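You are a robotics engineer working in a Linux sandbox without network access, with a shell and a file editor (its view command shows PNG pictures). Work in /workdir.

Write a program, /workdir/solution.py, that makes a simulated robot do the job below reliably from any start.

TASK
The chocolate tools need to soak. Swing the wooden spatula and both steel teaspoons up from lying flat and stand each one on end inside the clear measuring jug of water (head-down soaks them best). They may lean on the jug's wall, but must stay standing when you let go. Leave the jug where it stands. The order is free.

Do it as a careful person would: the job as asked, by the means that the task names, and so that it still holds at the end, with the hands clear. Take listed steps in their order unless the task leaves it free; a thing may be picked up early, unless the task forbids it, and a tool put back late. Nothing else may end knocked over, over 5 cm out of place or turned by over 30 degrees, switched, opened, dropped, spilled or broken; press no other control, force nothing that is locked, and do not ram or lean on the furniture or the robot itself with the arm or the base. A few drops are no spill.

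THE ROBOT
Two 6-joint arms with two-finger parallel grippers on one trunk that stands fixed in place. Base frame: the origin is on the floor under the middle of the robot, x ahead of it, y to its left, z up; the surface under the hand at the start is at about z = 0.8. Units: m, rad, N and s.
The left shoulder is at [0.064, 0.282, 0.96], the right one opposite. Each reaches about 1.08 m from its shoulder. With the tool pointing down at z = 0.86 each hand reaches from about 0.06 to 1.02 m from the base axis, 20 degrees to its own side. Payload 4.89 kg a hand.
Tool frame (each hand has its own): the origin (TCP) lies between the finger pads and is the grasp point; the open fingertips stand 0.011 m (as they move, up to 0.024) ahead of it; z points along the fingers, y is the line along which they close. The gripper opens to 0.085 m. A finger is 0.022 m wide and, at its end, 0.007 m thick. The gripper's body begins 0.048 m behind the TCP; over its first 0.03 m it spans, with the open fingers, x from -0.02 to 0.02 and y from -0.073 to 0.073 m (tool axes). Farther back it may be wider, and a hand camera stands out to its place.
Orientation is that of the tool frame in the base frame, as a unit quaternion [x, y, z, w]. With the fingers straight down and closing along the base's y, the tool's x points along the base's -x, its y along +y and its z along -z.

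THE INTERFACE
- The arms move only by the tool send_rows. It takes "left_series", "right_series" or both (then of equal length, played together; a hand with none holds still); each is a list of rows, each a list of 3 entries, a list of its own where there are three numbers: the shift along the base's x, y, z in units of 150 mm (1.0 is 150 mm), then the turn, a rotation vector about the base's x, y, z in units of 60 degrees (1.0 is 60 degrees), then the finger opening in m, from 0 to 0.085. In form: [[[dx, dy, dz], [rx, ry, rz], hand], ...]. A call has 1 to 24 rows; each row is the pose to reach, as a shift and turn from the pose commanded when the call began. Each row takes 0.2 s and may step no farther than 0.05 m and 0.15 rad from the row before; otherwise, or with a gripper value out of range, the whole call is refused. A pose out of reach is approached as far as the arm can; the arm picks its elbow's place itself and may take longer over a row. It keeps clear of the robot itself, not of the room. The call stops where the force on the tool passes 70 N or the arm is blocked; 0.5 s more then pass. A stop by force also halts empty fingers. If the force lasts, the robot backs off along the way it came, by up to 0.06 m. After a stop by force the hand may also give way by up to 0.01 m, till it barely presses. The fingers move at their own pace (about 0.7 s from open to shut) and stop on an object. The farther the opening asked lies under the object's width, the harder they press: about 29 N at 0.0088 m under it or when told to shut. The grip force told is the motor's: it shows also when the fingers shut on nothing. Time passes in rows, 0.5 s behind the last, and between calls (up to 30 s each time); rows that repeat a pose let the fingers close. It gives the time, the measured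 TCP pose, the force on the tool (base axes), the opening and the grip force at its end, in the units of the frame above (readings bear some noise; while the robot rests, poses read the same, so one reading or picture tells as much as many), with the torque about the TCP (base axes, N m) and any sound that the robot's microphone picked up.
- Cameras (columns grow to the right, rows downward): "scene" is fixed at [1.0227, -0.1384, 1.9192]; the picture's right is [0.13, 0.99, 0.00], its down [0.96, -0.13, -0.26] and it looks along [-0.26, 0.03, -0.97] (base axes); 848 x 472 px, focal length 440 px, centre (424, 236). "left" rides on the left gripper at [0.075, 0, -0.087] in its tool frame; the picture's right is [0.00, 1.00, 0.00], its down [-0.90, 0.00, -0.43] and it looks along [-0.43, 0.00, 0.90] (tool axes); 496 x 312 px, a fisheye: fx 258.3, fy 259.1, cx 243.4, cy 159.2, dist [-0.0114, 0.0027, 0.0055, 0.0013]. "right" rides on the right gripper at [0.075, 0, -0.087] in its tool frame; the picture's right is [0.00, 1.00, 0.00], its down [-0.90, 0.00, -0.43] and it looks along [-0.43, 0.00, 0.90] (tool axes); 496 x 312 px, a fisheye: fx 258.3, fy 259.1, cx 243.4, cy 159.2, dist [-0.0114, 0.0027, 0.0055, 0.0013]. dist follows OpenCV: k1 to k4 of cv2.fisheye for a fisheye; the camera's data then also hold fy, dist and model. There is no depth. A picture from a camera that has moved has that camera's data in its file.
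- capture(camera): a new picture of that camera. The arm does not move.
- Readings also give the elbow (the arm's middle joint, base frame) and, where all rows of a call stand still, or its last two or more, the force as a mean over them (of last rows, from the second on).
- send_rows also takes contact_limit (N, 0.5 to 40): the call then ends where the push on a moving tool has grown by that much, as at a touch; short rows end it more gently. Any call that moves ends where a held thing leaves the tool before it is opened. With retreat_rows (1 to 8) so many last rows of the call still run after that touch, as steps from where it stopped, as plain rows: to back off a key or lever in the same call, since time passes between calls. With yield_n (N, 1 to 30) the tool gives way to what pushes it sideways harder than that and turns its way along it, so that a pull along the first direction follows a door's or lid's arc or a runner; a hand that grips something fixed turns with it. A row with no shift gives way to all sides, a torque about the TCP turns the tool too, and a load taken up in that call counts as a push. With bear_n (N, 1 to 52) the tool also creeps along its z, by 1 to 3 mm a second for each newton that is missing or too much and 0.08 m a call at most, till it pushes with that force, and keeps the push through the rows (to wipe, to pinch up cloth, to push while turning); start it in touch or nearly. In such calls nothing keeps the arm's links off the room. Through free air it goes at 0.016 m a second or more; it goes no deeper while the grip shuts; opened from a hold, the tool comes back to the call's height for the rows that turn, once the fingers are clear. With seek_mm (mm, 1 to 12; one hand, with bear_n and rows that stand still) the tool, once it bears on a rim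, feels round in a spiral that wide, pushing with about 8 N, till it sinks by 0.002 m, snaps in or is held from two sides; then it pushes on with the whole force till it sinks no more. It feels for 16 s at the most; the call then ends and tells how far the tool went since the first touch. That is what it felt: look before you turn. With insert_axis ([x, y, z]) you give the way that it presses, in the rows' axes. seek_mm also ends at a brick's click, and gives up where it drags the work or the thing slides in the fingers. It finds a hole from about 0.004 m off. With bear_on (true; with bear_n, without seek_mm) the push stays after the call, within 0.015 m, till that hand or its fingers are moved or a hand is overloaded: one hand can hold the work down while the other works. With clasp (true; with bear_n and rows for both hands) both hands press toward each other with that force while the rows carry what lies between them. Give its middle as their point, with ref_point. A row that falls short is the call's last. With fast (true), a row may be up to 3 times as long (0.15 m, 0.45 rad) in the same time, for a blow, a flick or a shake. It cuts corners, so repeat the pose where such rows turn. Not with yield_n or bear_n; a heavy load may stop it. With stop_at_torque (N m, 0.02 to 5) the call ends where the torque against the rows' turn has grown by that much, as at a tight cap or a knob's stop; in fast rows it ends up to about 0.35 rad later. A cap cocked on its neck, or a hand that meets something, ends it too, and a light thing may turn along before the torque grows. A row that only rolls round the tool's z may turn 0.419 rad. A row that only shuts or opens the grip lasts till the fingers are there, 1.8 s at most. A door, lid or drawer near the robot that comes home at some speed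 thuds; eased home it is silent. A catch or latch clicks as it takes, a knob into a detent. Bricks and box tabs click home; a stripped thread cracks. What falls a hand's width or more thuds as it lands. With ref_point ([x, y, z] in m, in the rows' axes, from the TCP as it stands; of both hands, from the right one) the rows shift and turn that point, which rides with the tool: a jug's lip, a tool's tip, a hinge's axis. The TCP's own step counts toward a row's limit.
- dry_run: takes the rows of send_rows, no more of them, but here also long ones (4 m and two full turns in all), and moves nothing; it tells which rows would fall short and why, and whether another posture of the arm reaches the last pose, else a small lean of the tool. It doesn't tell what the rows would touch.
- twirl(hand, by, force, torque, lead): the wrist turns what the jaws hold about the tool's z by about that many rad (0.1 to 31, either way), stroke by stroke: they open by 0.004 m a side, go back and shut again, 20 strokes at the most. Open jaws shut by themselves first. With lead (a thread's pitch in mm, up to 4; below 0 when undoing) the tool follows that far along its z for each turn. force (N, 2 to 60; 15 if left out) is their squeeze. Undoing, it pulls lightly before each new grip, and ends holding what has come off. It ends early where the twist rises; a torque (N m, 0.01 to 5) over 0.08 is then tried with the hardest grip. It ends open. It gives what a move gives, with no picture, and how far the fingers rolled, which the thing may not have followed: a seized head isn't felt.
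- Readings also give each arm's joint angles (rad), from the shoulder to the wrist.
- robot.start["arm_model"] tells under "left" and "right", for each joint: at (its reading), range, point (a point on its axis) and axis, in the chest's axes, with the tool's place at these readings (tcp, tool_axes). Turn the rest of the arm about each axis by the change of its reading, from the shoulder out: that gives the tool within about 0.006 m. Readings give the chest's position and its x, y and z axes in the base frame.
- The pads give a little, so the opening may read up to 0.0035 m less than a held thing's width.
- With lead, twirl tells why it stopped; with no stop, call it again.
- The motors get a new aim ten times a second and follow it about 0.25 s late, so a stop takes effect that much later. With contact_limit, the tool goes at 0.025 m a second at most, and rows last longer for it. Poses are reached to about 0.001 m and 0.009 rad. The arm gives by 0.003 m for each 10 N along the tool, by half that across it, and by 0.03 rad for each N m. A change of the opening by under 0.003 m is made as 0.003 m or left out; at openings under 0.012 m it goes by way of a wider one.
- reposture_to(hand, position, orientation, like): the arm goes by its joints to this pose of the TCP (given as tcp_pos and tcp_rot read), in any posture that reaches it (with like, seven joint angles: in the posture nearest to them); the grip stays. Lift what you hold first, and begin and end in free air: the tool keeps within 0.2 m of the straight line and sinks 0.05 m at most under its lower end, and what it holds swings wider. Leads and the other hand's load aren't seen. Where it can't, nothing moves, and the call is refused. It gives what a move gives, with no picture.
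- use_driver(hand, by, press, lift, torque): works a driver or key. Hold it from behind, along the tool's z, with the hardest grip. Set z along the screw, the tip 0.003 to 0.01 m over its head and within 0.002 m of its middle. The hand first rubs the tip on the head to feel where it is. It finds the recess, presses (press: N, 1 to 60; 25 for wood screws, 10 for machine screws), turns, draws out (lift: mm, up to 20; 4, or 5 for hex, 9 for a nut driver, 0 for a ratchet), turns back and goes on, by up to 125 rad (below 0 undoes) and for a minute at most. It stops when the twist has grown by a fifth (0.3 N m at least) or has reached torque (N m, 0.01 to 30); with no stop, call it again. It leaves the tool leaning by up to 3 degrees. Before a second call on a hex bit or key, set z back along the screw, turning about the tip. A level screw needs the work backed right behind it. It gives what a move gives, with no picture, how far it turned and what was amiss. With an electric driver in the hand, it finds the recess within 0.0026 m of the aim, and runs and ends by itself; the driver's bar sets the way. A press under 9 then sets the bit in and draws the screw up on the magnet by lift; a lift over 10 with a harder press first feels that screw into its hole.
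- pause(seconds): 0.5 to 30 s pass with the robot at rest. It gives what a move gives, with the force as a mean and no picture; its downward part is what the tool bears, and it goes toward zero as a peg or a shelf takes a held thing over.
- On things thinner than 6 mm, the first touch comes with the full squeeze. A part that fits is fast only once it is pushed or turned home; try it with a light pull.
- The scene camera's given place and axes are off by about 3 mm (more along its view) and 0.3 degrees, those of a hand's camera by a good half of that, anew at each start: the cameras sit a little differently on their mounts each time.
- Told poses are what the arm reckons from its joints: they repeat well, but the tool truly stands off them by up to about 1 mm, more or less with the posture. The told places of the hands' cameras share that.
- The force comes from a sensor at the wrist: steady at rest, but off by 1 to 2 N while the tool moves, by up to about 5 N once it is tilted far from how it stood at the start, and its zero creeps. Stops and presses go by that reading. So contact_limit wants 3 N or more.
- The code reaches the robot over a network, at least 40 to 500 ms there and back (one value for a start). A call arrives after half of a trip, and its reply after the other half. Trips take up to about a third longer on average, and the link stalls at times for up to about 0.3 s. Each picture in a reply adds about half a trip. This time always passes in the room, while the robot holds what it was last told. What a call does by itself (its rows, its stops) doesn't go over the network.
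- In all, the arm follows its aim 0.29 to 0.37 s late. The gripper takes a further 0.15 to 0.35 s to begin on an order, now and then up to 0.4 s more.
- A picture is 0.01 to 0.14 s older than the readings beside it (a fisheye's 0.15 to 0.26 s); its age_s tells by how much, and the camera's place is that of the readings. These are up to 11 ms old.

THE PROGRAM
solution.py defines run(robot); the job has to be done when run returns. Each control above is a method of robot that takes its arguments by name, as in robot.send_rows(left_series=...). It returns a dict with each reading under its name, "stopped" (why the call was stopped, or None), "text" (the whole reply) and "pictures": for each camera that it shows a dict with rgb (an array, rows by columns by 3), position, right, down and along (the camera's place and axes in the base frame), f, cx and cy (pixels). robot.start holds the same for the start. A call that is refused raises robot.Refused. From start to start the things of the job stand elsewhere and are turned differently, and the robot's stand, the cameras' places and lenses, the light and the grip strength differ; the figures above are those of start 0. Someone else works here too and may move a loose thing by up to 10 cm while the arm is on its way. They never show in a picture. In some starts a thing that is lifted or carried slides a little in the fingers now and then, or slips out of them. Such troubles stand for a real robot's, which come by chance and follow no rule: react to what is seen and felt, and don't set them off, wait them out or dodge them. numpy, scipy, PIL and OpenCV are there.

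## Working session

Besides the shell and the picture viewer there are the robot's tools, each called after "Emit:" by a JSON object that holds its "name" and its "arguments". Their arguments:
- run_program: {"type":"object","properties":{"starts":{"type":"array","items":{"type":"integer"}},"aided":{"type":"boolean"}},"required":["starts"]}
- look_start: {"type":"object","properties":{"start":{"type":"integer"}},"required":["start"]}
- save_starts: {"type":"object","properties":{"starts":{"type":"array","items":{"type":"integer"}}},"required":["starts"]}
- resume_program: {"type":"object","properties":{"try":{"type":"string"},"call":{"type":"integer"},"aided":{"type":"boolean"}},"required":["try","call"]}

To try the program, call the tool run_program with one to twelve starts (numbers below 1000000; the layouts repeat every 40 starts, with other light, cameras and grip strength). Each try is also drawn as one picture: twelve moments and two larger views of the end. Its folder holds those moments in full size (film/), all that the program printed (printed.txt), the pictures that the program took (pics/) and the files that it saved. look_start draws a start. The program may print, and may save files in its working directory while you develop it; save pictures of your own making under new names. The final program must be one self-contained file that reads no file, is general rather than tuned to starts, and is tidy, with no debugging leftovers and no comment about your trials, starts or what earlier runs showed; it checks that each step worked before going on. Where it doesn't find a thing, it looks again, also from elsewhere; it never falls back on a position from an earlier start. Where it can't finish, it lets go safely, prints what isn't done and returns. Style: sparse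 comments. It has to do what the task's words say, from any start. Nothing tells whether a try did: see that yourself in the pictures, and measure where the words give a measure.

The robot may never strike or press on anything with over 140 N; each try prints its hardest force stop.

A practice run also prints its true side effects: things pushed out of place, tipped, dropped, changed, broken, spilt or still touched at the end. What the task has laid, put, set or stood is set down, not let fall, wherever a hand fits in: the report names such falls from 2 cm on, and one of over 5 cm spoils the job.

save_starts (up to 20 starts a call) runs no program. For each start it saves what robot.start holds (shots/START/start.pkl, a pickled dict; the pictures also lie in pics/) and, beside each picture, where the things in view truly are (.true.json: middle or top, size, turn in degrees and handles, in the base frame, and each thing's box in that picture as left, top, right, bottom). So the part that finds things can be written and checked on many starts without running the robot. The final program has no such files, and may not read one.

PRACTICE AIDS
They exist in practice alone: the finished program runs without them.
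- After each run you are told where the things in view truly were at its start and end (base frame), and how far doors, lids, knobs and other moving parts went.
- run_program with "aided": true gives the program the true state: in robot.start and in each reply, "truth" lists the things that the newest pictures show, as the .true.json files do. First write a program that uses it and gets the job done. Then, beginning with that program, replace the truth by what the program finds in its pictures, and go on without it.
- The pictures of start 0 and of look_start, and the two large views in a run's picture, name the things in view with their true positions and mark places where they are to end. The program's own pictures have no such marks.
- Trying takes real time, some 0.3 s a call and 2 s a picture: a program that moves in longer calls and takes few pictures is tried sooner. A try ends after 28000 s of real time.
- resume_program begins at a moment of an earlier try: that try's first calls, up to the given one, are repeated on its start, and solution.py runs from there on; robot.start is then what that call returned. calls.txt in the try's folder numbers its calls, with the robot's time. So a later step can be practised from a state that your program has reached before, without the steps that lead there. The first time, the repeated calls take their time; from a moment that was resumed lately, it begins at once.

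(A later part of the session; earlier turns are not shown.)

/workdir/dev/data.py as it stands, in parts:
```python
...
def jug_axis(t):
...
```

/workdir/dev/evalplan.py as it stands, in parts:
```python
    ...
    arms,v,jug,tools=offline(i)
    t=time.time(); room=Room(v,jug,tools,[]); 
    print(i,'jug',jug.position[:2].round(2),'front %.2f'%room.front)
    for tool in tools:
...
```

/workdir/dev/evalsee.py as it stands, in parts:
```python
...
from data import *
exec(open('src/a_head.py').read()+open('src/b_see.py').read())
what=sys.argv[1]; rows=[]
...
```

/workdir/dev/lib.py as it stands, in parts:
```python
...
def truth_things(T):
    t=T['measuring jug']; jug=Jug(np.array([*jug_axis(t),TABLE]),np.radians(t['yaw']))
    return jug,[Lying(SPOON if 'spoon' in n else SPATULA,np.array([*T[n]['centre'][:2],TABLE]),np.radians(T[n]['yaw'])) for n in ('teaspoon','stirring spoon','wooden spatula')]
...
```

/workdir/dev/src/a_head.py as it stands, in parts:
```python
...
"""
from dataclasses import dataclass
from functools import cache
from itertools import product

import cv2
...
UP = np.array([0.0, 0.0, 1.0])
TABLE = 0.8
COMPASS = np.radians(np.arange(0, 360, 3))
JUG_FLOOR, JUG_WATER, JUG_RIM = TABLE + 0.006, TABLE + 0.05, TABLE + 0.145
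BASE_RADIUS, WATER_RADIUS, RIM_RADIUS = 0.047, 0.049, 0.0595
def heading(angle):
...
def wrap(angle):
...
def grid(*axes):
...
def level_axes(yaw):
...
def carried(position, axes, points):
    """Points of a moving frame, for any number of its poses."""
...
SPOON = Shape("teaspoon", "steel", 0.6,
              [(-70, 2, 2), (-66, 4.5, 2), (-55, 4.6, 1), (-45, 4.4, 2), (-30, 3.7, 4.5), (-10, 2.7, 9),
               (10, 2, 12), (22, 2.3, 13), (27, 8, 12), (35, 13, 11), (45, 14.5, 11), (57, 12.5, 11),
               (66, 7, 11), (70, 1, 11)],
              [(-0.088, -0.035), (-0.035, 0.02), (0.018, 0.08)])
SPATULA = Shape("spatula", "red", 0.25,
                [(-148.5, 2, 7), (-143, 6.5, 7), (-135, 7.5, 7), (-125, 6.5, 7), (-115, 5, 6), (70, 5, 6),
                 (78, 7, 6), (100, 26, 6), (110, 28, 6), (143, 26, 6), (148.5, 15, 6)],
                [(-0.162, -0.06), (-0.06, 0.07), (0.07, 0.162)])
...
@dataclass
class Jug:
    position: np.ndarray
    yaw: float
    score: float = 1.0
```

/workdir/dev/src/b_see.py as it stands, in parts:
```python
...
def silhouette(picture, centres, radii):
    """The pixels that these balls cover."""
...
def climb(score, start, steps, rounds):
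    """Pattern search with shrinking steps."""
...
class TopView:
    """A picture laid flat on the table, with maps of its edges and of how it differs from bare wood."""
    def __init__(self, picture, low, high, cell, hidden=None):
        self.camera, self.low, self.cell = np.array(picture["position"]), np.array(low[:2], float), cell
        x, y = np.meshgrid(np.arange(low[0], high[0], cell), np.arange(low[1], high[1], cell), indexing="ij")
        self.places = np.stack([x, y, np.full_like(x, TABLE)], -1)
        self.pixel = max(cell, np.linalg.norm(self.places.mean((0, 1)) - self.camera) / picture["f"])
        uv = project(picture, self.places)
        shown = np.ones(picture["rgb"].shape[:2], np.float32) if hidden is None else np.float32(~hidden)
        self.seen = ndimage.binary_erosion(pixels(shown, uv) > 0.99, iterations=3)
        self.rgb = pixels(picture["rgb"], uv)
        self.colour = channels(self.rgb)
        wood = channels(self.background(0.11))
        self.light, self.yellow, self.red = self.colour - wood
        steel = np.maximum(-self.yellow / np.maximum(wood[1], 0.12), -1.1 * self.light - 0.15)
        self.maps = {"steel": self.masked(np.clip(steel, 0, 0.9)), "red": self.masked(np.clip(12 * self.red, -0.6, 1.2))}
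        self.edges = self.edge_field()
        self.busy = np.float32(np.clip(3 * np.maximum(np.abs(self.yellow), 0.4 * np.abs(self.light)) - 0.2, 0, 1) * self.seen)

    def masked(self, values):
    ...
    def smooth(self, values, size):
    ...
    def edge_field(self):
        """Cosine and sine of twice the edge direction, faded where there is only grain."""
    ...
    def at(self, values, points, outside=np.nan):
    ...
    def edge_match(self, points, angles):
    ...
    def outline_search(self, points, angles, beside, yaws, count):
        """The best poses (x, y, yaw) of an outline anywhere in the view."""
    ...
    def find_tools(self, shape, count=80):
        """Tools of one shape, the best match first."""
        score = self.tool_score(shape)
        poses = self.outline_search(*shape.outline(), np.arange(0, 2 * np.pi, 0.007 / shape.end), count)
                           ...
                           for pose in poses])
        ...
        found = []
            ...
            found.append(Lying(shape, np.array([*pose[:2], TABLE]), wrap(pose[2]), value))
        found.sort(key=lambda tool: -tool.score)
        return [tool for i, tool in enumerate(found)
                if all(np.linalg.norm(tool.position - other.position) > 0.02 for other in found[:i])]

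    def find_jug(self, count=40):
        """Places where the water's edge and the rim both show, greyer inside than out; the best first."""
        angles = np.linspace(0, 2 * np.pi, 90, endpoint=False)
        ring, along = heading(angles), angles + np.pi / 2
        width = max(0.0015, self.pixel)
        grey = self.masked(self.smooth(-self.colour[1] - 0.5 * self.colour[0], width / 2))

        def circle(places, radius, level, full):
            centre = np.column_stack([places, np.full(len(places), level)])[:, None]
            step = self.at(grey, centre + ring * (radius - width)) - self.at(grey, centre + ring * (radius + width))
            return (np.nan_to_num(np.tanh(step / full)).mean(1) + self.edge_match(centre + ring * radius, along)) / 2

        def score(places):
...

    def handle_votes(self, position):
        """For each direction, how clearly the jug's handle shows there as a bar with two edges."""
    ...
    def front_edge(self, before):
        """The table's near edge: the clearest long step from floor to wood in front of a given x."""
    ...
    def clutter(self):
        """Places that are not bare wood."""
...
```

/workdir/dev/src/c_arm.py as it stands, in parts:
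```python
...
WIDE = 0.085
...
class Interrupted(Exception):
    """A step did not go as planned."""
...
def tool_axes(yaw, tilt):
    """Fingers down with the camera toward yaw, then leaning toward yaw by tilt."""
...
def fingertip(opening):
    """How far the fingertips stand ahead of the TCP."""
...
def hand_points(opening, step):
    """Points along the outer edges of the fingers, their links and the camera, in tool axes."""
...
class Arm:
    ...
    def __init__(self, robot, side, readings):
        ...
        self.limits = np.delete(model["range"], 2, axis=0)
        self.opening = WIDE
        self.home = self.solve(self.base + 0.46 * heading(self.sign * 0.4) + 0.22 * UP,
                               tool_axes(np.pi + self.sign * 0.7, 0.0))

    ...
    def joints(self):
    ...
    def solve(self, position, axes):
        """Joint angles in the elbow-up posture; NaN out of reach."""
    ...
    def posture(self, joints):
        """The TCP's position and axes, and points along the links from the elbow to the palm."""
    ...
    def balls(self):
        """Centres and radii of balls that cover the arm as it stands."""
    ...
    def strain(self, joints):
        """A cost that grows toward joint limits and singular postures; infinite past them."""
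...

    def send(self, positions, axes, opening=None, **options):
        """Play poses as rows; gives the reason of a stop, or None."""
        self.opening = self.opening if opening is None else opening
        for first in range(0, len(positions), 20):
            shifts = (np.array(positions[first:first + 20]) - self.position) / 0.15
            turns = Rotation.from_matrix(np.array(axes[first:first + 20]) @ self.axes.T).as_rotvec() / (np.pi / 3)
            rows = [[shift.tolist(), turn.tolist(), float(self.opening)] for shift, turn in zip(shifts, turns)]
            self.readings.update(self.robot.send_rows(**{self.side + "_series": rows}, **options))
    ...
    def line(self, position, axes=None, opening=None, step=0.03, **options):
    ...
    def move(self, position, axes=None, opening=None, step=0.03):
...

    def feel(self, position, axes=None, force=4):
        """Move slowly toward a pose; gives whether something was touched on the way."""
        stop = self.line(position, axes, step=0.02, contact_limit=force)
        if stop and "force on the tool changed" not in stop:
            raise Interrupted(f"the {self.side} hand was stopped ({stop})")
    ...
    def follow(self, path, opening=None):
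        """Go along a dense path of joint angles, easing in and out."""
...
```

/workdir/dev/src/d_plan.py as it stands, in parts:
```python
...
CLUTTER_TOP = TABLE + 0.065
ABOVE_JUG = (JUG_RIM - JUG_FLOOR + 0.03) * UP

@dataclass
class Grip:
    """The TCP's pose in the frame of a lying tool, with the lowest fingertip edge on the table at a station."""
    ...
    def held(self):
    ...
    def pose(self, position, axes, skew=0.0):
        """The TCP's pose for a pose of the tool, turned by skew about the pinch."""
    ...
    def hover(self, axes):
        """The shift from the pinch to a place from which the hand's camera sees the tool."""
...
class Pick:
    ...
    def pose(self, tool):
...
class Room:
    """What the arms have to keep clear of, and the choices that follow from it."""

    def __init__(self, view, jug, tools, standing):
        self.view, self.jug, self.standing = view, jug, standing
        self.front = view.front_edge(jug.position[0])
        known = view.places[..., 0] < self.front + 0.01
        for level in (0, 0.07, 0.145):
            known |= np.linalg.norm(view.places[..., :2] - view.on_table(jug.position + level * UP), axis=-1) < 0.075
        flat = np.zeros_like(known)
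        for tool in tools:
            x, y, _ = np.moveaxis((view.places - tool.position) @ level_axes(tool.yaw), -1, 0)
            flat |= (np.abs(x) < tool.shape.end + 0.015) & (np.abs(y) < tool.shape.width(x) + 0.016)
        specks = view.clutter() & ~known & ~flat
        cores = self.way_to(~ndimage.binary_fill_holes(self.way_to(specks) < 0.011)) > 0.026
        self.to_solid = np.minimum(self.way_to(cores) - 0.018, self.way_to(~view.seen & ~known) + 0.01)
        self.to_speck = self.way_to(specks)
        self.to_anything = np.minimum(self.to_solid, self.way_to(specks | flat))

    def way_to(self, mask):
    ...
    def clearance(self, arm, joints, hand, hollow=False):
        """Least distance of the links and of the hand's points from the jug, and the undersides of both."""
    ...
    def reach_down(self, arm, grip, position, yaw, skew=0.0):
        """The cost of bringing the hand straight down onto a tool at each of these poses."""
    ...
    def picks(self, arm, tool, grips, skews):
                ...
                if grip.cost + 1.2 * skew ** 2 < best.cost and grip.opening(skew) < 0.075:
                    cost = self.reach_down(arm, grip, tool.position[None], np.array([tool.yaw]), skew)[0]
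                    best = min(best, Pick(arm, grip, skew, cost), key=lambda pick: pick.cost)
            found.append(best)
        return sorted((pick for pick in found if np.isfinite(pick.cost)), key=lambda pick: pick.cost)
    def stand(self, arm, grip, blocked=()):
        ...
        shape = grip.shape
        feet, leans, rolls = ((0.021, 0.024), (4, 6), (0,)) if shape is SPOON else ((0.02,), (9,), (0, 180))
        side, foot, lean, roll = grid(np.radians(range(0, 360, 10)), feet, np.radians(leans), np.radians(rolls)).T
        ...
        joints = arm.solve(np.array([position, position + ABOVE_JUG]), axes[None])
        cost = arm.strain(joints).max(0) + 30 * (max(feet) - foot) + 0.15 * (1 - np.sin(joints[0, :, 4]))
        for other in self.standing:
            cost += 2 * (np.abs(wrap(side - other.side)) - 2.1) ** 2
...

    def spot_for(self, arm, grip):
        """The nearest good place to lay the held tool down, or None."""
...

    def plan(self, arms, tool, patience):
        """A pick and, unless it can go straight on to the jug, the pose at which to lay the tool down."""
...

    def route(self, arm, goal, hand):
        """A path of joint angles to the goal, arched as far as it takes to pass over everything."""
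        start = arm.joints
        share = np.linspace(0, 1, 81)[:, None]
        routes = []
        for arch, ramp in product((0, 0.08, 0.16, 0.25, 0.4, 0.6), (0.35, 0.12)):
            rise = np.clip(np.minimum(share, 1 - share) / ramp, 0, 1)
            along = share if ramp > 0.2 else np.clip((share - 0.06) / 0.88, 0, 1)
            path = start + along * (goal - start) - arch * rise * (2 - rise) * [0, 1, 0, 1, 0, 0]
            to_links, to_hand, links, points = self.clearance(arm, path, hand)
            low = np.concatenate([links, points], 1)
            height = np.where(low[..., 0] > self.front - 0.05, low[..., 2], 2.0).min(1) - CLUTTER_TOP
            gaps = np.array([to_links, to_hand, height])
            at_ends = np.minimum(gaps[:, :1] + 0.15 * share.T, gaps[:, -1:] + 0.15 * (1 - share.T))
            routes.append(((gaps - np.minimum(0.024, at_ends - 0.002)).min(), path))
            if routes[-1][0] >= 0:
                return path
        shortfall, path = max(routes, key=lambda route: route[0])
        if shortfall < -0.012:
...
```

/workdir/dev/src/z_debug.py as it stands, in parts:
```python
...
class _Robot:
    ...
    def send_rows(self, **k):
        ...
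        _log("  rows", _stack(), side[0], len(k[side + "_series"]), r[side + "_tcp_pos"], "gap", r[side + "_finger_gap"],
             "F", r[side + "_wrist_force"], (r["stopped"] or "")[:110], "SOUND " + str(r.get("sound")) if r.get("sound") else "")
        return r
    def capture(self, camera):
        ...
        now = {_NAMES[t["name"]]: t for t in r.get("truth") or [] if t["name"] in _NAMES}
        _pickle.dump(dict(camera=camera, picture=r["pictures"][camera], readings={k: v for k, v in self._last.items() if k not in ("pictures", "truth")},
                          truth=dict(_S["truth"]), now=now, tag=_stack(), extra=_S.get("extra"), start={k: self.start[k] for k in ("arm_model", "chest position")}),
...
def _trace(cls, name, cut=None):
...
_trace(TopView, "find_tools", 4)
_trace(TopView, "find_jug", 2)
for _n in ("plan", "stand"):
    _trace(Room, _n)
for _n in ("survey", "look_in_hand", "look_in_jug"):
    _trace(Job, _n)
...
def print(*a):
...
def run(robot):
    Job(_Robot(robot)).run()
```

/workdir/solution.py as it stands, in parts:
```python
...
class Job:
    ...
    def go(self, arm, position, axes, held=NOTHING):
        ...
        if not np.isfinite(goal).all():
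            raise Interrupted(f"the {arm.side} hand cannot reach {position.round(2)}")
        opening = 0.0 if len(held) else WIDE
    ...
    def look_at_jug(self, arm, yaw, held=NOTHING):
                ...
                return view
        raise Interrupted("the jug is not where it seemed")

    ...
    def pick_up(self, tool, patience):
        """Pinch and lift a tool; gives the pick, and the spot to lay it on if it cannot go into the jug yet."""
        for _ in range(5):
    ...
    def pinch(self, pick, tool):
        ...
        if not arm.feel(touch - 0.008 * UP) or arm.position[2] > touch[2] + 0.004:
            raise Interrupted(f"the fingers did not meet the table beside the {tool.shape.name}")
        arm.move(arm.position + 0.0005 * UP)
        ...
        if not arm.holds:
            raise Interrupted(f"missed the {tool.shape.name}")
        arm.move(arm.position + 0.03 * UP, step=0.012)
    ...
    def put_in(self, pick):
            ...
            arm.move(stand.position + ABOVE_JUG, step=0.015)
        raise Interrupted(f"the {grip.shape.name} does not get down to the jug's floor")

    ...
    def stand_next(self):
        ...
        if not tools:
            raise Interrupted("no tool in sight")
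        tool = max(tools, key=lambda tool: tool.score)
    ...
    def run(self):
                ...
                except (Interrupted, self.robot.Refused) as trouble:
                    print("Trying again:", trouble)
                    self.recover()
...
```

```bash
cd /workdir/dev && cp -r src src_v1 && python - <<'E'
import re
def sub(f,a,b):
    s=open(f).read(); assert s.count(a)==1,(f,a,s.count(a)); open(f,'w').write(s.replace(a,b))
A,B,C,D='src/a_head.py','src/b_see.py','src/c_arm.py','src/d_plan.py'
sub(A,'''from dataclasses import dataclass
from functools import cache
from itertools import product
''','''from collections import Counter
from contextlib import suppress
from dataclasses import dataclass
from functools import cache
from itertools import chain, product
''')
sub(A,'''class Jug:
    position: np.ndarray
    yaw: float
    score: float = 1.0
''','''class Jug:
    position: np.ndarray
    score: float = 1.0
    votes: np.ndarray = None

    @property
    def yaw(self):
        return COMPASS[np.argmax(self.votes)]


def apart(a, b):
    return np.linalg.norm(a.position - b.position)
''')
sub(B,'''        found.sort(key=lambda tool: -tool.score)
        return [tool for i, tool in enumerate(found)
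                if all(np.linalg.norm(tool.position - other.position) > 0.02 for other in found[:i])]
''','''        found.sort(key=lambda tool: -tool.score)
        return [tool for i, tool in enumerate(found) if all(apart(tool, other) > 0.02 for other in found[:i])]

    def circle_match(self, places, radius, level, contrast):
        """How clearly a level circle shows about each place, greyer inside than out."""
        angles = np.linspace(0, 2 * np.pi, 90, endpoint=False)
        ring, width = heading(angles), max(0.0015, self.pixel)
        centre = np.column_stack([places, np.full(len(places), level)])[:, None]
        inner, outer = (self.at(self.grey, centre + ring * (radius + side * width)) for side in (-1, 1))
        step = np.nan_to_num(np.tanh((inner - outer) / contrast)).mean(1)
        return (step + self.edge_match(centre + ring * radius, angles + np.pi / 2)) / 2

    def water_match(self, places):
        return self.circle_match(places, WATER_RADIUS, JUG_WATER, 0.1)
''')
s=open(B).read()
a=s.index('    def find_jug(self'); b=s.index('    def handle_votes')
s=s[:a]+'''    def find_jug(self):
        """The place at which both the water's edge and the rim show best."""
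        def score(places):
            water, rim = self.water_match(places), self.circle_match(places, RIM_RADIUS, JUG_RIM, 0.05)
            return 0.4 * water + 0.2 * rim + 0.4 * np.minimum(water, rim)

        angles = np.linspace(0, 2 * np.pi, 90, endpoint=False)
        edge = heading(angles) * WATER_RADIUS + (JUG_WATER - TABLE) * UP
        places = self.outline_search(edge, angles + np.pi / 2, edge - 0.025 * heading(angles), [0], 40)[:, :2]
        place, value = max((climb(score, place, (0.006, 0.006), 5) for place in places[np.argsort(-score(places))[:6]]),
                           key=lambda found: found[1])
        position = np.array([*place, TABLE])
        return Jug(position, value, self.handle_votes(position))

    def behind(self, jug, points, radius):
        """Which of these places on the table the jug covers in the picture."""
        centres = self.on_table(jug.position + np.linspace(0, JUG_RIM - TABLE, 4)[:, None] * UP)
        return np.linalg.norm(points[..., None, :2] - centres, axis=-1).min(-1) < radius

'''+s[b:]
open(B,'w').write(s)
sub(B,'''        self.edges = self.edge_field()
''','''        self.grey = self.masked(self.smooth(-self.colour[1] - 0.5 * self.colour[0], max(0.0015, self.pixel) / 2))
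        self.edges = self.edge_field()
''')
sub(C,'''        for first in range(0, len(positions), 20):
            shifts = (np.array(positions[first:first + 20]) - self.position) / 0.15
            turns = Rotation.from_matrix(np.array(axes[first:first + 20]) @ self.axes.T).as_rotvec() / (np.pi / 3)
''','''        for first in range(0, len(positions), 24):
            shifts = (np.array(positions[first:first + 24]) - self.position) / 0.15
            turns = Rotation.from_matrix(np.array(axes[first:first + 24]) @ self.axes.T).as_rotvec() / (np.pi / 3)
''')
sub(C,'''    def feel(self, position, axes=None, force=4):
        """Move slowly toward a pose; gives whether something was touched on the way."""
        stop = self.line(position, axes, step=0.02, contact_limit=force)
''','''    def feel(self, position, step, force=4):
        """Move slowly toward a place; gives whether something was touched on the way."""
        stop = self.line(position, step=step, contact_limit=force)
''')
sub(D,'''@dataclass
class Grip:''','''@dataclass(eq=False)
class Grip:''')
sub(D,'''    def __init__(self, view, jug, tools, standing):
        self.view, self.jug, self.standing = view, jug, standing
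        self.front = view.front_edge(jug.position[0])
        known = view.places[..., 0] < self.front + 0.01
        for level in (0, 0.07, 0.145):
            known |= np.linalg.norm(view.places[..., :2] - view.on_table(jug.position + level * UP), axis=-1) < 0.075
        flat = np.zeros_like(known)
        for tool in tools:
            x, y, _ = np.moveaxis((view.places - tool.position) @ level_axes(tool.yaw), -1, 0)
            flat |= (np.abs(x) < tool.shape.end + 0.015) & (np.abs(y) < tool.shape.width(x) + 0.016)
        specks = view.clutter() & ~known & ~flat
        cores = self.way_to(~ndimage.binary_fill_holes(self.way_to(specks) < 0.011)) > 0.026
        self.to_solid = np.minimum(self.way_to(cores) - 0.018, self.way_to(~view.seen & ~known) + 0.01)
        self.to_speck = self.way_to(specks)
        self.to_anything = np.minimum(self.to_solid, self.way_to(specks | flat))
''','''    def __init__(self, view, jug, standing, tools=()):
        self.view, self.jug, self.standing = view, jug, standing
        self.front = view.front_edge(jug.position[0])
        known = (view.places[..., 0] < self.front + 0.01) | view.behind(jug, view.places, 0.075)
        flat = self.footprint(tools, 0.016)
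        specks = view.clutter() & ~known & ~flat
        cores = self.way_to(~ndimage.binary_fill_holes(self.way_to(specks) < 0.011)) > 0.026
        self.to_solid = np.minimum(self.way_to(cores) - 0.018, self.way_to(~view.seen & ~known) + 0.01)
        self.to_speck = self.way_to(specks | self.footprint(tools[1:], 0.005))
        self.to_anything = np.minimum(self.to_solid, self.way_to(specks | flat))

    def footprint(self, tools, margin):
        covered = np.zeros_like(self.view.seen)
        for tool in tools:
            x, y, _ = np.moveaxis((self.view.places - tool.position) @ level_axes(tool.yaw), -1, 0)
            covered |= (np.abs(x) < tool.shape.end + margin) & (np.abs(y) < tool.shape.width(x) + margin)
        return covered
''')
sub(D,'''    """What the arms have to keep clear of, and the choices that follow from it."""''','''    """What the arms have to keep clear of while they go for the first of the tools, and the choices that follow."""''')
sub(D,'''                    cost = self.reach_down(arm, grip, tool.position[None], np.array([tool.yaw]), skew)[0]
                    best = min(best, Pick(arm, grip, skew, cost), key=lambda pick: pick.cost)
''','''                    cost = self.reach_down(arm, grip, tool.position[None], np.array([tool.yaw]), skew)[0]
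                    best = min(best, Pick(arm, grip, skew, cost + 0.6 * arm.failures[grip]), key=lambda pick: pick.cost)
''')
sub(C,'''        self.opening = WIDE
''','''        self.opening = WIDE
        self.failures = Counter()
''')
sub(D,'''((0.021, 0.024), (4, 6), (0,)) if shape''','''((0.018, 0.02), (6, 8), (0,)) if shape''')
sub(D,'''        cost = arm.strain(joints).max(0) + 30 * (max(feet) - foot) + 0.15 * (1 - np.sin(joints[0, :, 4]))
''','''        cost = arm.strain(joints).max(0) + 30 * (foot - min(feet)) - lean + 0.15 * (2 - np.sin(joints[0, :, 4]))
''')
s=open(D).read()
a=s.index('    def spot_for('); b=s.index('    def plan(')
s=s[:a]+s[b:]
a=s.index('    def route(')
s=s[:a]+'''    def route(self, arm, goal, hand):
        """A path of joint angles to the goal, arched as far as it takes to pass over everything."""
        routes = []
        for path in arm.paths(goal):
            to_links, to_hand, links, points = self.clearance(arm, path, hand)
            low = np.concatenate([links, points], 1)
            height = np.where(low[..., 0] > self.front - 0.05, low[..., 2], 2.0).min(1) - CLUTTER_TOP
            gaps = np.array([to_links, to_hand, height])
            growth = np.linspace(0, 0.15, len(path))
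            at_ends = np.minimum(gaps[:, :1] + growth, gaps[:, -1:] + growth[::-1])
            routes.append(((gaps - np.minimum(0.024, at_ends - 0.002)).min(), path))
            if routes[-1][0] >= 0:
                return path
        shortfall, path = max(routes, key=lambda route: route[0])
        if shortfall < -0.012:
            raise Interrupted(f"no clear way for the {arm.side} arm")
        return path
'''
open(D,'w').write(s)
sub(C,'''    def send(self, positions''','''    def paths(self, goal):
        """Paths of joint angles to a goal, ever more arched: first with the TCP on a straight course, then swinging."""
        start, share = self.joints, np.linspace(0, 1, 81)[:, None]
        here, there = self.posture(np.array([start, goal]))[0]
        for straight, arch, ramp in product((True, False), (0, 0.08, 0.16, 0.25, 0.4, 0.6), (0.35, 0.12)):
            rise = arch * (1 - np.clip(1 - np.minimum(share, 1 - share) / ramp, 0, 1) ** 2)
            along = share if ramp > 0.2 else np.clip((share - 0.06) / 0.88, 0, 1)
            path = start + along * (goal - start) - rise * [0, 1, 0, 1, 0, 0]
            if not straight:
                yield path
                continue
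            path = self.solve(here + along * (there - here) + 0.6 * rise * UP, self.posture(path)[1])
            if np.isfinite(self.strain(path[1:])).all() and np.abs(np.diff(path, axis=0)).max() < 0.15:
                yield path

    def send(self, positions''')
E
cat > src/e_job.py <<'E'


# ---------------------------------------------------------------- the job

LIKELY = {SPOON: 0.55, SPATULA: 0.43}
SURE = {SPOON: 0.48, SPATULA: 0.42}
JUG_SURE = 0.22
REACH = 1.12
LOOKOUTS = grid((0.68, 0.85), (-0.3, 0.0, 0.3), (TABLE,))
NOTHING = np.empty((0, 3))


class Job:
    def __init__(self, robot):
        self.robot, self.readings = robot, dict(robot.start)
        self.troubles = (Interrupted, robot.Refused)
        self.arms = [Arm(robot, side, self.readings) for side in ("left", "right")]
        self.todo = [SPOON, SPOON, SPATULA]
        self.standing, self.misses = [], []
        self.room = self.jug_in_scene = self.taken = None

    def view(self, camera, low, high, cell):
        self.readings.update(self.robot.pause(seconds=0.5))
        picture = self.robot.capture(camera=camera)["pictures"][camera]
        hidden = np.any([silhouette(picture, *arm.balls()) for arm in self.arms], 0)
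        return TopView(picture, low, high, cell, hidden)

    def close_view(self, arm, middle, half):
        return self.view(arm.side, middle - half, middle + half, 0.001)

    def nearest(self, place):
        return min(self.arms, key=lambda arm: np.linalg.norm(arm.base - place))

    def go(self, arm, position, axes, held=NOTHING):
        for other in self.arms:
            if other is not arm:
                self.park(other)
        goal = arm.solve(position, axes)
        if not np.isfinite(arm.strain(goal)):
            raise Interrupted(f"the {arm.side} hand cannot reach {position.round(2)}")
        opening = 0.0 if len(held) else WIDE
        arm.follow(self.room.route(arm, goal, np.vstack([hand_points(opening, 0.02), held])), opening)

    def park(self, arm):
        if np.abs(arm.joints - arm.home).max() > 0.1 and not arm.holds:
            arm.follow(self.room.route(arm, arm.home, hand_points(WIDE, 0.02)), WIDE)

    def overlook(self, place, half):
        """A view of a stretch of the table from a hand's camera high above it."""
        arm = self.nearest(place)
        inward = np.arctan2(*(arm.base - place)[1::-1])
        self.go(arm, place + 0.13 * heading(inward) + 0.34 * UP, tool_axes(inward, 0.0))
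        return self.close_view(arm, place, half)

    def sweep(self):
        for place in LOOKOUTS + [0.1, 0, 0]:
            with suppress(Interrupted):
                yield self.overlook(place, 0.3)

    def find_jug(self, scene):
        """Settle where the jug stands, unless the scene camera shows it unmoved."""
        in_scene = scene.find_jug()
        if self.jug_in_scene and apart(in_scene, self.jug_in_scene) < 0.005:
            return
        self.room = Room(scene, in_scene, self.standing)
        for guess in chain([in_scene], (view.find_jug() for view in self.sweep())):
            if guess.score > JUG_SURE:
                self.room, arm = Room(scene, guess, self.standing), self.nearest(guess.position)
                with suppress(Interrupted):
                    self.look_at_jug(arm, np.arctan2(*(arm.base - guess.position)[1::-1]))
                    self.jug_in_scene = in_scene
                    return
        raise Interrupted("the jug is nowhere to be seen")

    def look_at_jug(self, arm, yaw, held=NOTHING):
        """Bring the jug's place up to date from above, with a held tool beside it and over the table."""
        for turn in (0, 0.7, -0.7, 0):
            jug, axes = self.room.jug, tool_axes(yaw + turn, -0.15)
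            above = jug.position + 0.03 * heading(yaw + turn) + max(0.3, 0.18 - (held @ axes[2]).min(initial=0)) * UP
            places = above + np.array([[0.08], [-0.08]]) * axes[:, 1] * bool(len(held))
            costs = (arm.strain(arm.solve(places, axes[None])) + np.linalg.norm(places - arm.position, axis=1)
                     + 10 * np.maximum(0, self.room.front + 0.1 - places[:, 0]))
            if np.isfinite(costs).any():
                self.go(arm, places[costs.argmin()], axes, held)
                view = self.close_view(arm, jug.position, 0.22)
                seen = view.find_jug()
                if seen.score > JUG_SURE + 0.5 * apart(seen, jug):
                    self.room.jug = seen
                    if apart(seen, jug) < 0.025:
                        seen.votes += jug.votes
                        return view
        self.jug_in_scene = None
        raise Interrupted("the jug is not where it seemed")

    def candidates(self, view, shape, least):
        """What may be a tool that still lies on the table, the likeliest first."""
        def merit(tool):
            return tool.score - 0.12 * sum(apart(tool, miss) < 0.03 for miss in self.misses)

        found = [tool for tool in view.find_tools(shape)
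                 if merit(tool) > least and not view.behind(self.room.jug, tool.position, 0.055)
                 and np.linalg.norm(self.nearest(tool.position).base - tool.position) < REACH]
        return sorted(found, key=merit, reverse=True)[:self.todo.count(shape)]

    def survey(self):
        """The tool to take next: a teaspoon while one is left, as the spatula would stand in the hand's way."""
        scene = self.view("scene", (0.36, -0.7), (1.3, 0.75), 0.002)
        self.find_jug(scene)
        in_scene = {shape: self.candidates(scene, shape, LIKELY[shape]) for shape in dict.fromkeys(self.todo)}
        for shape, likely in in_scene.items():
            for found in chain([likely], (self.candidates(view, shape, SURE[shape]) for view in self.sweep())):
                if found:
                    others = [tool for tool in chain(*in_scene.values()) if tool is not found[0]]
                    self.room = Room(scene, self.room.jug, self.standing, [found[0], *others])
                    return found[0]
        raise Interrupted("no tool in sight")

    def spot_again(self, view, tool):
        """The tool as a close view shows it; the farther it has moved, the better it has to match."""
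        best = max(view.find_tools(tool.shape, 30), key=lambda seen: seen.score - apart(seen, tool))
        return best if best.score - min(apart(best, tool), 0.1) > SURE[tool.shape] else None

    def pick_up(self, tool, patience):
        """Pinch and lift a tool; gives the pick, and the spot to lay it on if it cannot go into the jug yet."""
        for _ in range(5):
            pick, spot = self.room.plan(self.arms, tool, patience)
            if pick is None:
                break
            position, axes = pick.pose(tool)
            self.go(pick.arm, position + pick.grip.hover(axes), axes)
            half = tool.shape.end + 0.13
            seen = self.spot_again(self.close_view(pick.arm, tool.position, half), tool)
            if seen and self.still_fits(pick, tool, seen):
                self.pinch(pick, seen)
                return pick, spot
            if not seen:
                seen = self.spot_again(self.overlook(tool.position, half), tool)
                if not seen:
                    break
                pick.arm.failures[pick.grip] += apart(seen, tool) < 0.02
            tool = seen
        self.misses.append(tool)
        raise Interrupted(f"no {tool.shape.name} to take hold of at {tool.position.round(2)}")

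    def still_fits(self, pick, planned, seen):
        cost = self.room.reach_down(pick.arm, pick.grip, seen.position[None], np.array([seen.yaw]), pick.skew)[0]
        return apart(planned, seen) < 0.025 and abs(wrap(planned.yaw - seen.yaw)) < 0.2 and cost < pick.cost + 1

    def pinch(self, pick, tool):
        arm, grip = pick.arm, pick.grip
        position, axes = pick.pose(tool)
        arm.move(position + 0.05 * UP, axes, grip.opening(pick.skew))
        touch = position + (fingertip(0.01) - fingertip(arm.opening)) * axes[:, 2]
        arm.move(touch + 0.025 * UP, axes)
        on_table = arm.feel(touch - 0.008 * UP, 0.002) and arm.position[2] < touch[2] + 0.004
        if on_table:
            arm.move(arm.position + 0.0005 * UP)
            arm.pinch()
        self.taken = grip, position, axes
        if not arm.holds:
            arm.failures[grip] += 1
            raise Interrupted(f"missed the {tool.shape.name}" if on_table else "the fingers did not meet the table")
        arm.move(arm.position + 0.03 * UP, step=0.012)
        arm.move(position + 0.1 * UP, step=0.025)
        if not arm.holds:
            raise Interrupted(f"lost the {tool.shape.name}")

    def lay_down(self, arm, grip, position, axes):
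        self.go(arm, position + grip.hover(axes), axes, grip.held())
        arm.move(position + 0.03 * UP)
        arm.feel(position - 0.006 * UP, 0.002)
        arm.move(arm.position + 0.001 * UP)
        arm.grip(0.034)
        arm.move(position + 0.04 * UP)

    def put_in(self, arm, grip):
        blocked = []
        for _ in range(4):
            stand = self.room.stand(arm, grip, blocked)
            if stand:
                self.look_at_jug(arm, stand.side + np.pi * (stand.axes[:, 0] @ heading(stand.side) < 0), grip.held())
                stand = self.room.stand(arm, grip, blocked)
            if not stand:
                break
            self.go(arm, stand.position + ABOVE_JUG, stand.axes, grip.held())
            if self.lower(arm, stand):
                return self.let_go(arm, stand)
            blocked.append(stand)
            arm.move(stand.position + ABOVE_JUG, step=0.015)
        raise Interrupted(f"the {grip.shape.name} does not get down to the jug's floor")

    def lower(self, arm, stand):
        """Lower the held tool; gives whether it now rests on the floor with the jug's water round it."""
        if arm.feel(stand.position + 0.018 * UP, 0.02) or not arm.feel(stand.position - 0.012 * UP, 0.0013, 3):
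            return False
        jug = self.room.jug
        view = self.close_view(arm, jug.position, 0.2)
        return arm.holds and self.water(view, jug) > 0.2

    def water(self, view, jug):
        return climb(view.water_match, jug.position[:2], (0.005, 0.005), 4)[1]

    def let_go(self, arm, stand):
        arm.move(arm.position + 0.0005 * UP)
        if stand.shape is SPOON:
            arm.grip(0.016)
            arm.move(arm.position + 0.03 * (UP - stand.axes[:, 2]), step=0.012)
            arm.move(arm.position + 0.06 * UP)
        else:
            arm.grip(0.045)
            away = -heading(stand.side) * np.sign(heading(stand.side) @ stand.axes[:, 2])
            arm.move(arm.position + 0.09 * away + 0.05 * UP, step=0.02)
        self.todo.remove(stand.shape)
        self.standing.append(stand)
        if stand.shape is SPOON:
            self.look_at_jug(arm, stand.side + np.pi)
        else:
            self.close_view(arm, self.room.jug.position, 0.02)

    def stand_next(self):
        tool = self.survey()
        for patience in (0.9, 2.0, 4.0, 8.0):
            pick, spot = self.pick_up(tool, patience)
            if spot is None:
                return self.put_in(pick.arm, pick.grip)
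            self.lay_down(pick.arm, pick.grip, *pick.grip.pose(spot.position, level_axes(spot.yaw)))
            tool = spot

    def withdraw(self, arm):
        """Rise clear of the table and the jug, lay a tool that is still held back where it was, and park."""
        if arm.opening == 0 and not arm.holds:
            arm.grip(0.016)
        points = np.vstack([hand_points(arm.opening, 0.02), self.taken[0].held() if arm.holds else NOTHING])
        points = carried(arm.position, arm.axes, points)
        near_jug = np.linalg.norm((points - self.room.jug.position)[:, :2], axis=1) < RIM_RADIUS
        rise = (np.where(near_jug, JUG_RIM, CLUTTER_TOP) + 0.02 - points[:, 2]).max()
        if rise > 0:
            arm.line(arm.position + rise * UP, step=0.015)
        if arm.holds:
            self.lay_down(arm, *self.taken)
        self.park(arm)

    def clear_hands(self):
        for arm, _ in product(self.arms, range(3)):
            try:
                self.withdraw(arm)
            except self.troubles as trouble:
                print("Backing off:", trouble)
                with suppress(*self.troubles):
                    arm.line(arm.position + 0.05 * UP, step=0.02)

    def run(self):
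        for _ in range(14):
            try:
                self.stand_next()
            except self.troubles as trouble:
                print("Trying again:", trouble)
            self.clear_hands()
            if not self.todo:
                return print("The spatula and both teaspoons stand in the jug.")
        print("Not standing in the jug:", ", ".join(shape.name for shape in self.todo))


def run(robot):
    Job(robot).run()
E
python - <<'E'
def sub(f,a,b):
    s=open(f).read(); assert s.count(a)==1,(f,a,s.count(a)); open(f,'w').write(s.replace(a,b))
Z='/workdir/dev/src/z_debug.py'
sub(Z,'_trace(TopView, "find_jug", 2)','_trace(TopView, "find_jug")')
sub(Z,'("survey", "look_in_hand", "look_in_jug")','("survey", "water", "look_in_jug", "spot_again")')
sub(Z,'''    Job(_Robot(robot)).run()
''','''    robot = _Robot(robot)
    Job(robot).run()
    robot.capture(camera="scene")
''')
sub(Z,'''"F", r[side + "_wrist_force"], (r["stopped"] or "")[:110]''','''"F", r[side + "_wrist_force"], "TOUCH" if "tool changed" in (r["stopped"] or "") else (r["stopped"] or "")[:110]''')
sub('/workdir/dev/lib.py',"jug=Jug(np.array([*jug_axis(t),TABLE]),np.radians(t['yaw']))","jug=Jug(np.array([*jug_axis(t),TABLE]),1.,np.cos(COMPASS-np.radians(t['yaw'])))")
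sub('/workdir/dev/evalplan.py',"room=Room(v,jug,tools,[]); ","room=Room(v,jug,[],tools); ")
sub('/workdir/dev/evalplan.py',"        t=time.time()\n        pick","        room=Room(v,jug,[],[tool]+[o for o in tools if o is not tool]); t=time.time()\n        pick")
E
./build.sh; export OMP_NUM_THREADS=1 OPENBLAS_NUM_THREADS=1; (python evalplan.py 0 1 2 3 4 5 6 7 8 9 > p1.txt &  python evalplan.py 10 11 12 13 14 15 16 17 18 19 > p2.txt; wait); cat p1.txt p2.txt
```

```text
1194 ../solution.py
0 jug [ 0.72 -0.14] front 0.58
   teaspoon [ 1.08 -0.22] yaw    5  cost 0.22 right u -0.033 tilt  51 rev 0 skew  20 stand side 10 cost 0.13 0.1s
   teaspoon [1.   0.15] yaw -149  cost 0.56 left  u -0.012 tilt -32 rev 0 skew -20 -> spot [0.73 0.28]  240 1.9s
   spatula  [0.74 0.14] yaw -144  cost 0.47 left  u -0.035 tilt  50 rev 0 skew  20 stand side 330 cost -0.01 0.1s
1 jug [0.79 0.03] front 0.63
   teaspoon [ 0.94 -0.15] yaw  146  cost 0.29 right u -0.012 tilt -15 rev 0 skew  10 -> spot [ 0.78 -0.2 ]  120 1.5s
   teaspoon [1.08 0.18] yaw -124  cost 2.20 left  u -0.030 tilt  48 rev 1 skew -50 -> spot [0.78 0.44]  260 1.4s
   spatula  [0.75 0.3 ] yaw  -23  cost 0.00 left  u -0.035 tilt  50 rev 0 skew   0 stand side 340 cost -0.01 0.0s
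2 jug [ 0.68 -0.08] front 0.59
   teaspoon [ 1.02 -0.16] yaw  -73  cost 1.19 right u 0.003 tilt -40 rev 0 skew -40 -> spot [ 0.74 -0.36]  240 1.6s
   teaspoon [0.97 0.15] yaw  -63  cost 0.76 left  u -0.033 tilt  51 rev 0 skew  20 stand side 330 cost 0.13 0.1s
   spatula  [0.75 0.21] yaw   27  cost 0.00 left  u -0.035 tilt  50 rev 0 skew   0 stand side 330 cost -0.01 0.0s
3 jug [ 0.74 -0.29] front 0.58
   teaspoon [ 1.05 -0.16] yaw  -33  cost 2.45 right u -0.042 tilt -25 rev 1 skew  30 -> spot [ 0.73 -0.08]    0 1.8s
   teaspoon [0.85 0.32] yaw  -54  cost 0.04 left  u -0.003 tilt   0 rev 1 skew   0 -> spot [0.73 0.2 ]    0 1.3s
   spatula  [0.62 0.42] yaw  -86  cost 0.11 left  u -0.035 tilt  50 rev 0 skew   0 stand side 140 cost -0.01 0.0s
4 jug [ 0.7  -0.14] front 0.53
   teaspoon [ 0.99 -0.21] yaw   32  cost 0.02 right u -0.033 tilt  56 rev 0 skew   0 stand side 10 cost 0.05 0.0s
   teaspoon [0.84 0.16] yaw  -39  cost 0.00 left  u -0.033 tilt  56 rev 0 skew   0 stand side 330 cost 0.05 0.0s
   spatula  [0.67 0.15] yaw  -75  cost 0.00 left  u -0.035 tilt  50 rev 0 skew   0 stand side 330 cost -0.01 0.0s
5 jug [ 0.81 -0.27] front 0.63
   teaspoon [ 0.96 -0.14] yaw  165  cost 1.67 right u 0.003 tilt -15 rev 0 skew  10 -> spot [ 0.78 -0.08]   40 1.8s
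   teaspoon [0.98 0.18] yaw -165  cost 0.17 left  u 0.003 tilt -25 rev 0 skew   0 -> spot [0.78 0.12]   60 1.3s
   spatula  [0.68 0.25] yaw   93  cost 0.08 right u -0.035 tilt  50 rev 0 skew   0 stand side 0 cost -0.01 0.1s
6 jug [ 0.63 -0.18] front 0.54
   teaspoon [ 1.03 -0.15] yaw   13  cost 0.37 right u -0.033 tilt  56 rev 0 skew  20 stand side 10 cost 0.05 0.0s
   teaspoon [0.99 0.16] yaw  -40  cost 0.73 left  u -0.033 tilt  51 rev 0 skew  20 stand side 340 cost 0.13 0.0s
   spatula  [0.57 0.1 ] yaw  -90  cost 0.00 left  u -0.035 tilt  50 rev 0 skew   0 stand side 320 cost -0.01 0.0s
7 jug [ 0.73 -0.12] front 0.53
   teaspoon [ 0.9  -0.22] yaw  -12  cost 0.04 right u -0.003 tilt   0 rev 0 skew   0 -> spot [ 0.68 -0.28]  340 2.1s
   teaspoon [0.93 0.12] yaw   15  cost 2.13 left  u -0.033 tilt  51 rev 0 skew   0 stand side 330 cost 0.13 2.4s
   spatula  [0.68 0.17] yaw  -54  cost 0.15 left  u -0.035 tilt  50 rev 0 skew   0 stand side 330 cost -0.01 0.1s
8 jug [ 0.7  -0.14] front 0.63
   teaspoon [ 1.06 -0.24] yaw  170  cost 0.43 right u 0.003 tilt -32 rev 0 skew  20 -> spot [ 0.75 -0.32]   40 1.6s
   teaspoon [1.06 0.12] yaw   32  cost 0.83 left  u -0.033 tilt  51 rev 0 skew -20 stand side 330 cost 0.13 1.5s
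   spatula  [0.81 0.17] yaw -109  cost 0.00 left  u -0.035 tilt  50 rev 0 skew   0 stand side 330 cost -0.01 0.0s
9 jug [ 0.78 -0.1 ] front 0.58
   teaspoon [ 0.96 -0.22] yaw -131  cost 0.22 right u 0.003 tilt -15 rev 0 skew -10 -> spot [ 0.73 -0.24]  320 1.3s
   teaspoon [1.03 0.12] yaw  173  cost 0.27 left  u 0.003 tilt -40 rev 0 skew   0 -> spot [0.73 0.44]  120 1.4s
   spatula  [0.73 0.24] yaw  -69  cost 0.00 left  u -0.035 tilt  50 rev 0 skew   0 stand side 150 cost -0.01 0.0s
10 jug [ 0.82 -0.13] front 0.64
   teaspoon [ 1.04 -0.11] yaw  -58  cost 3.51 right u -0.042 tilt  48 rev 1 skew -50 -> spot [ 0.79 -0.36]  300 1.3s
   teaspoon [1.02 0.25] yaw  -19  cost 0.00 left  u -0.033 tilt  51 rev 0 skew   0 stand side 330 cost 0.28 0.0s
   spatula  [0.76 0.15] yaw   22  cost 0.00 left  u -0.035 tilt  50 rev 0 skew   0 stand side 150 cost -0.01 0.0s
11 jug [ 0.74 -0.12] front 0.59
   teaspoon [ 0.96 -0.2 ] yaw  162  cost 0.10 right u 0.003 tilt -15 rev 0 skew   0 -> spot [ 0.74 -0.36]  120 1.6s
   teaspoon [0.96 0.09] yaw  -40  cost 0.00 left  u -0.033 tilt  56 rev 0 skew   0 stand side 330 cost 0.05 0.0s
   spatula  [0.73 0.19] yaw   51  cost 0.00 left  u -0.035 tilt  50 rev 0 skew   0 stand side 330 cost -0.01 0.0s
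12 jug [ 0.66 -0.06] front 0.53
   teaspoon [ 1.   -0.12] yaw  -51  cost 1.24 right u -0.003 tilt -32 rev 1 skew  30 -> spot [ 0.68 -0.24]  340 1.6s
   teaspoon [1.06 0.21] yaw    3  cost 0.34 left  u -0.033 tilt  51 rev 0 skew -20 stand side 330 cost 0.13 0.0s
   spatula  [0.66 0.28] yaw  -25  cost 0.00 left  u -0.035 tilt  50 rev 0 skew   0 stand side 330 cost -0.01 0.0s
13 jug [ 0.64 -0.19] front 0.58
   teaspoon [ 1.11 -0.27] yaw -162  cost 0.40 right u 0.003 tilt  48 rev 1 skew   0 -> spot [ 0.73 -0.48]  240 1.2s
   teaspoon [0.87 0.12] yaw  -51  cost 0.00 left  u -0.033 tilt  56 rev 0 skew   0 stand side 320 cost 0.05 0.0s
   spatula  [0.71 0.17] yaw  -74  cost 0.00 left  u -0.035 tilt  50 rev 0 skew   0 stand side 320 cost -0.01 0.0s
14 jug [ 0.69 -0.22] front 0.54
   teaspoon [ 0.86 -0.19] yaw   31  cost 0.16 right u -0.012 tilt   0 rev 0 skew  10 -> spot [0.69 0.  ]   40 1.5s
   teaspoon [0.9  0.08] yaw -151  cost 0.19 left  u -0.012 tilt -15 rev 0 skew   0 -> spot [0.69 0.08]  220 1.4s
   spatula  [0.65 0.33] yaw -144  cost 0.17 left  u -0.035 tilt  40 rev 0 skew   0 stand side 320 cost -0.01 0.0s
15 jug [ 0.66 -0.17] front 0.53
   teaspoon [ 1.   -0.16] yaw -176  cost 0.17 right u 0.003 tilt -25 rev 0 skew   0 -> spot [ 0.68 -0.4 ]  220 1.0s
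   teaspoon [0.82 0.16] yaw -111  cost 0.04 left  u -0.003 tilt   0 rev 0 skew   0 -> spot [0.68 0.2 ]  260 1.1s
   spatula  [0.59 0.14] yaw  111  cost 0.17 left  u -0.035 tilt  40 rev 0 skew   0 stand side 320 cost -0.01 0.0s
16 jug [ 0.72 -0.16] front 0.57
   teaspoon [ 0.92 -0.26] yaw   30  cost 0.01 right u -0.033 tilt  56 rev 0 skew   0 stand side 10 cost 0.05 0.0s
   teaspoon [1.08 0.1 ] yaw -173  cost 1.37 left  u 0.003 tilt  48 rev 1 skew -30 -> spot [0.72 0.32]  120 1.4s
   spatula  [0.73 0.1 ] yaw  127  cost 0.54 right u -0.035 tilt  40 rev 0 skew -10 stand side 10 cost -0.01 0.1s
17 jug [ 0.73 -0.3 ] front 0.58
   teaspoon [ 0.96 -0.19] yaw  -95  cost 0.24 right u 0.003 tilt -25 rev 0 skew -10 -> spot [ 0.73 -0.08]  340 1.6s
   teaspoon [1.03 0.2 ] yaw    3  cost 0.25 left  u -0.003 tilt -32 rev 1 skew   0 -> spot [0.73 0.16]    0 1.4s
   spatula  [0.74 0.29] yaw -171  cost 0.40 left  u -0.035 tilt  30 rev 0 skew  10 stand side 140 cost -0.01 0.0s
18 jug [ 0.65 -0.13] front 0.53
   teaspoon [ 0.95 -0.1 ] yaw   21  cost 0.77 right u -0.033 tilt  56 rev 0 skew  20 stand side 10 cost 0.05 0.1s
   teaspoon [0.9  0.18] yaw   14  cost 0.34 left  u -0.003 tilt   0 rev 0 skew   0 -> spot [0.61 0.28]   80 2.4s
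   spatula  [0.67 0.16] yaw -107  cost 0.00 left  u -0.035 tilt  50 rev 0 skew   0 stand side 330 cost -0.01 0.0s
19 jug [ 0.74 -0.08] front 0.58
   teaspoon [ 1.05 -0.11] yaw  176  cost 3.04 right u 0.003 tilt -40 rev 0 skew  30 -> spot [ 0.73 -0.4 ]  240 1.5s
   teaspoon [0.88 0.17] yaw  175  cost 0.04 left  u -0.003 tilt   0 rev 0 skew   0 -> spot [0.73 0.16]  260 1.6s
   spatula  [0.73 0.35] yaw    1  cost 0.07 left  u -0.035 tilt  50 rev 0 skew -10 stand side 330 cost -0.01 0.0s
```

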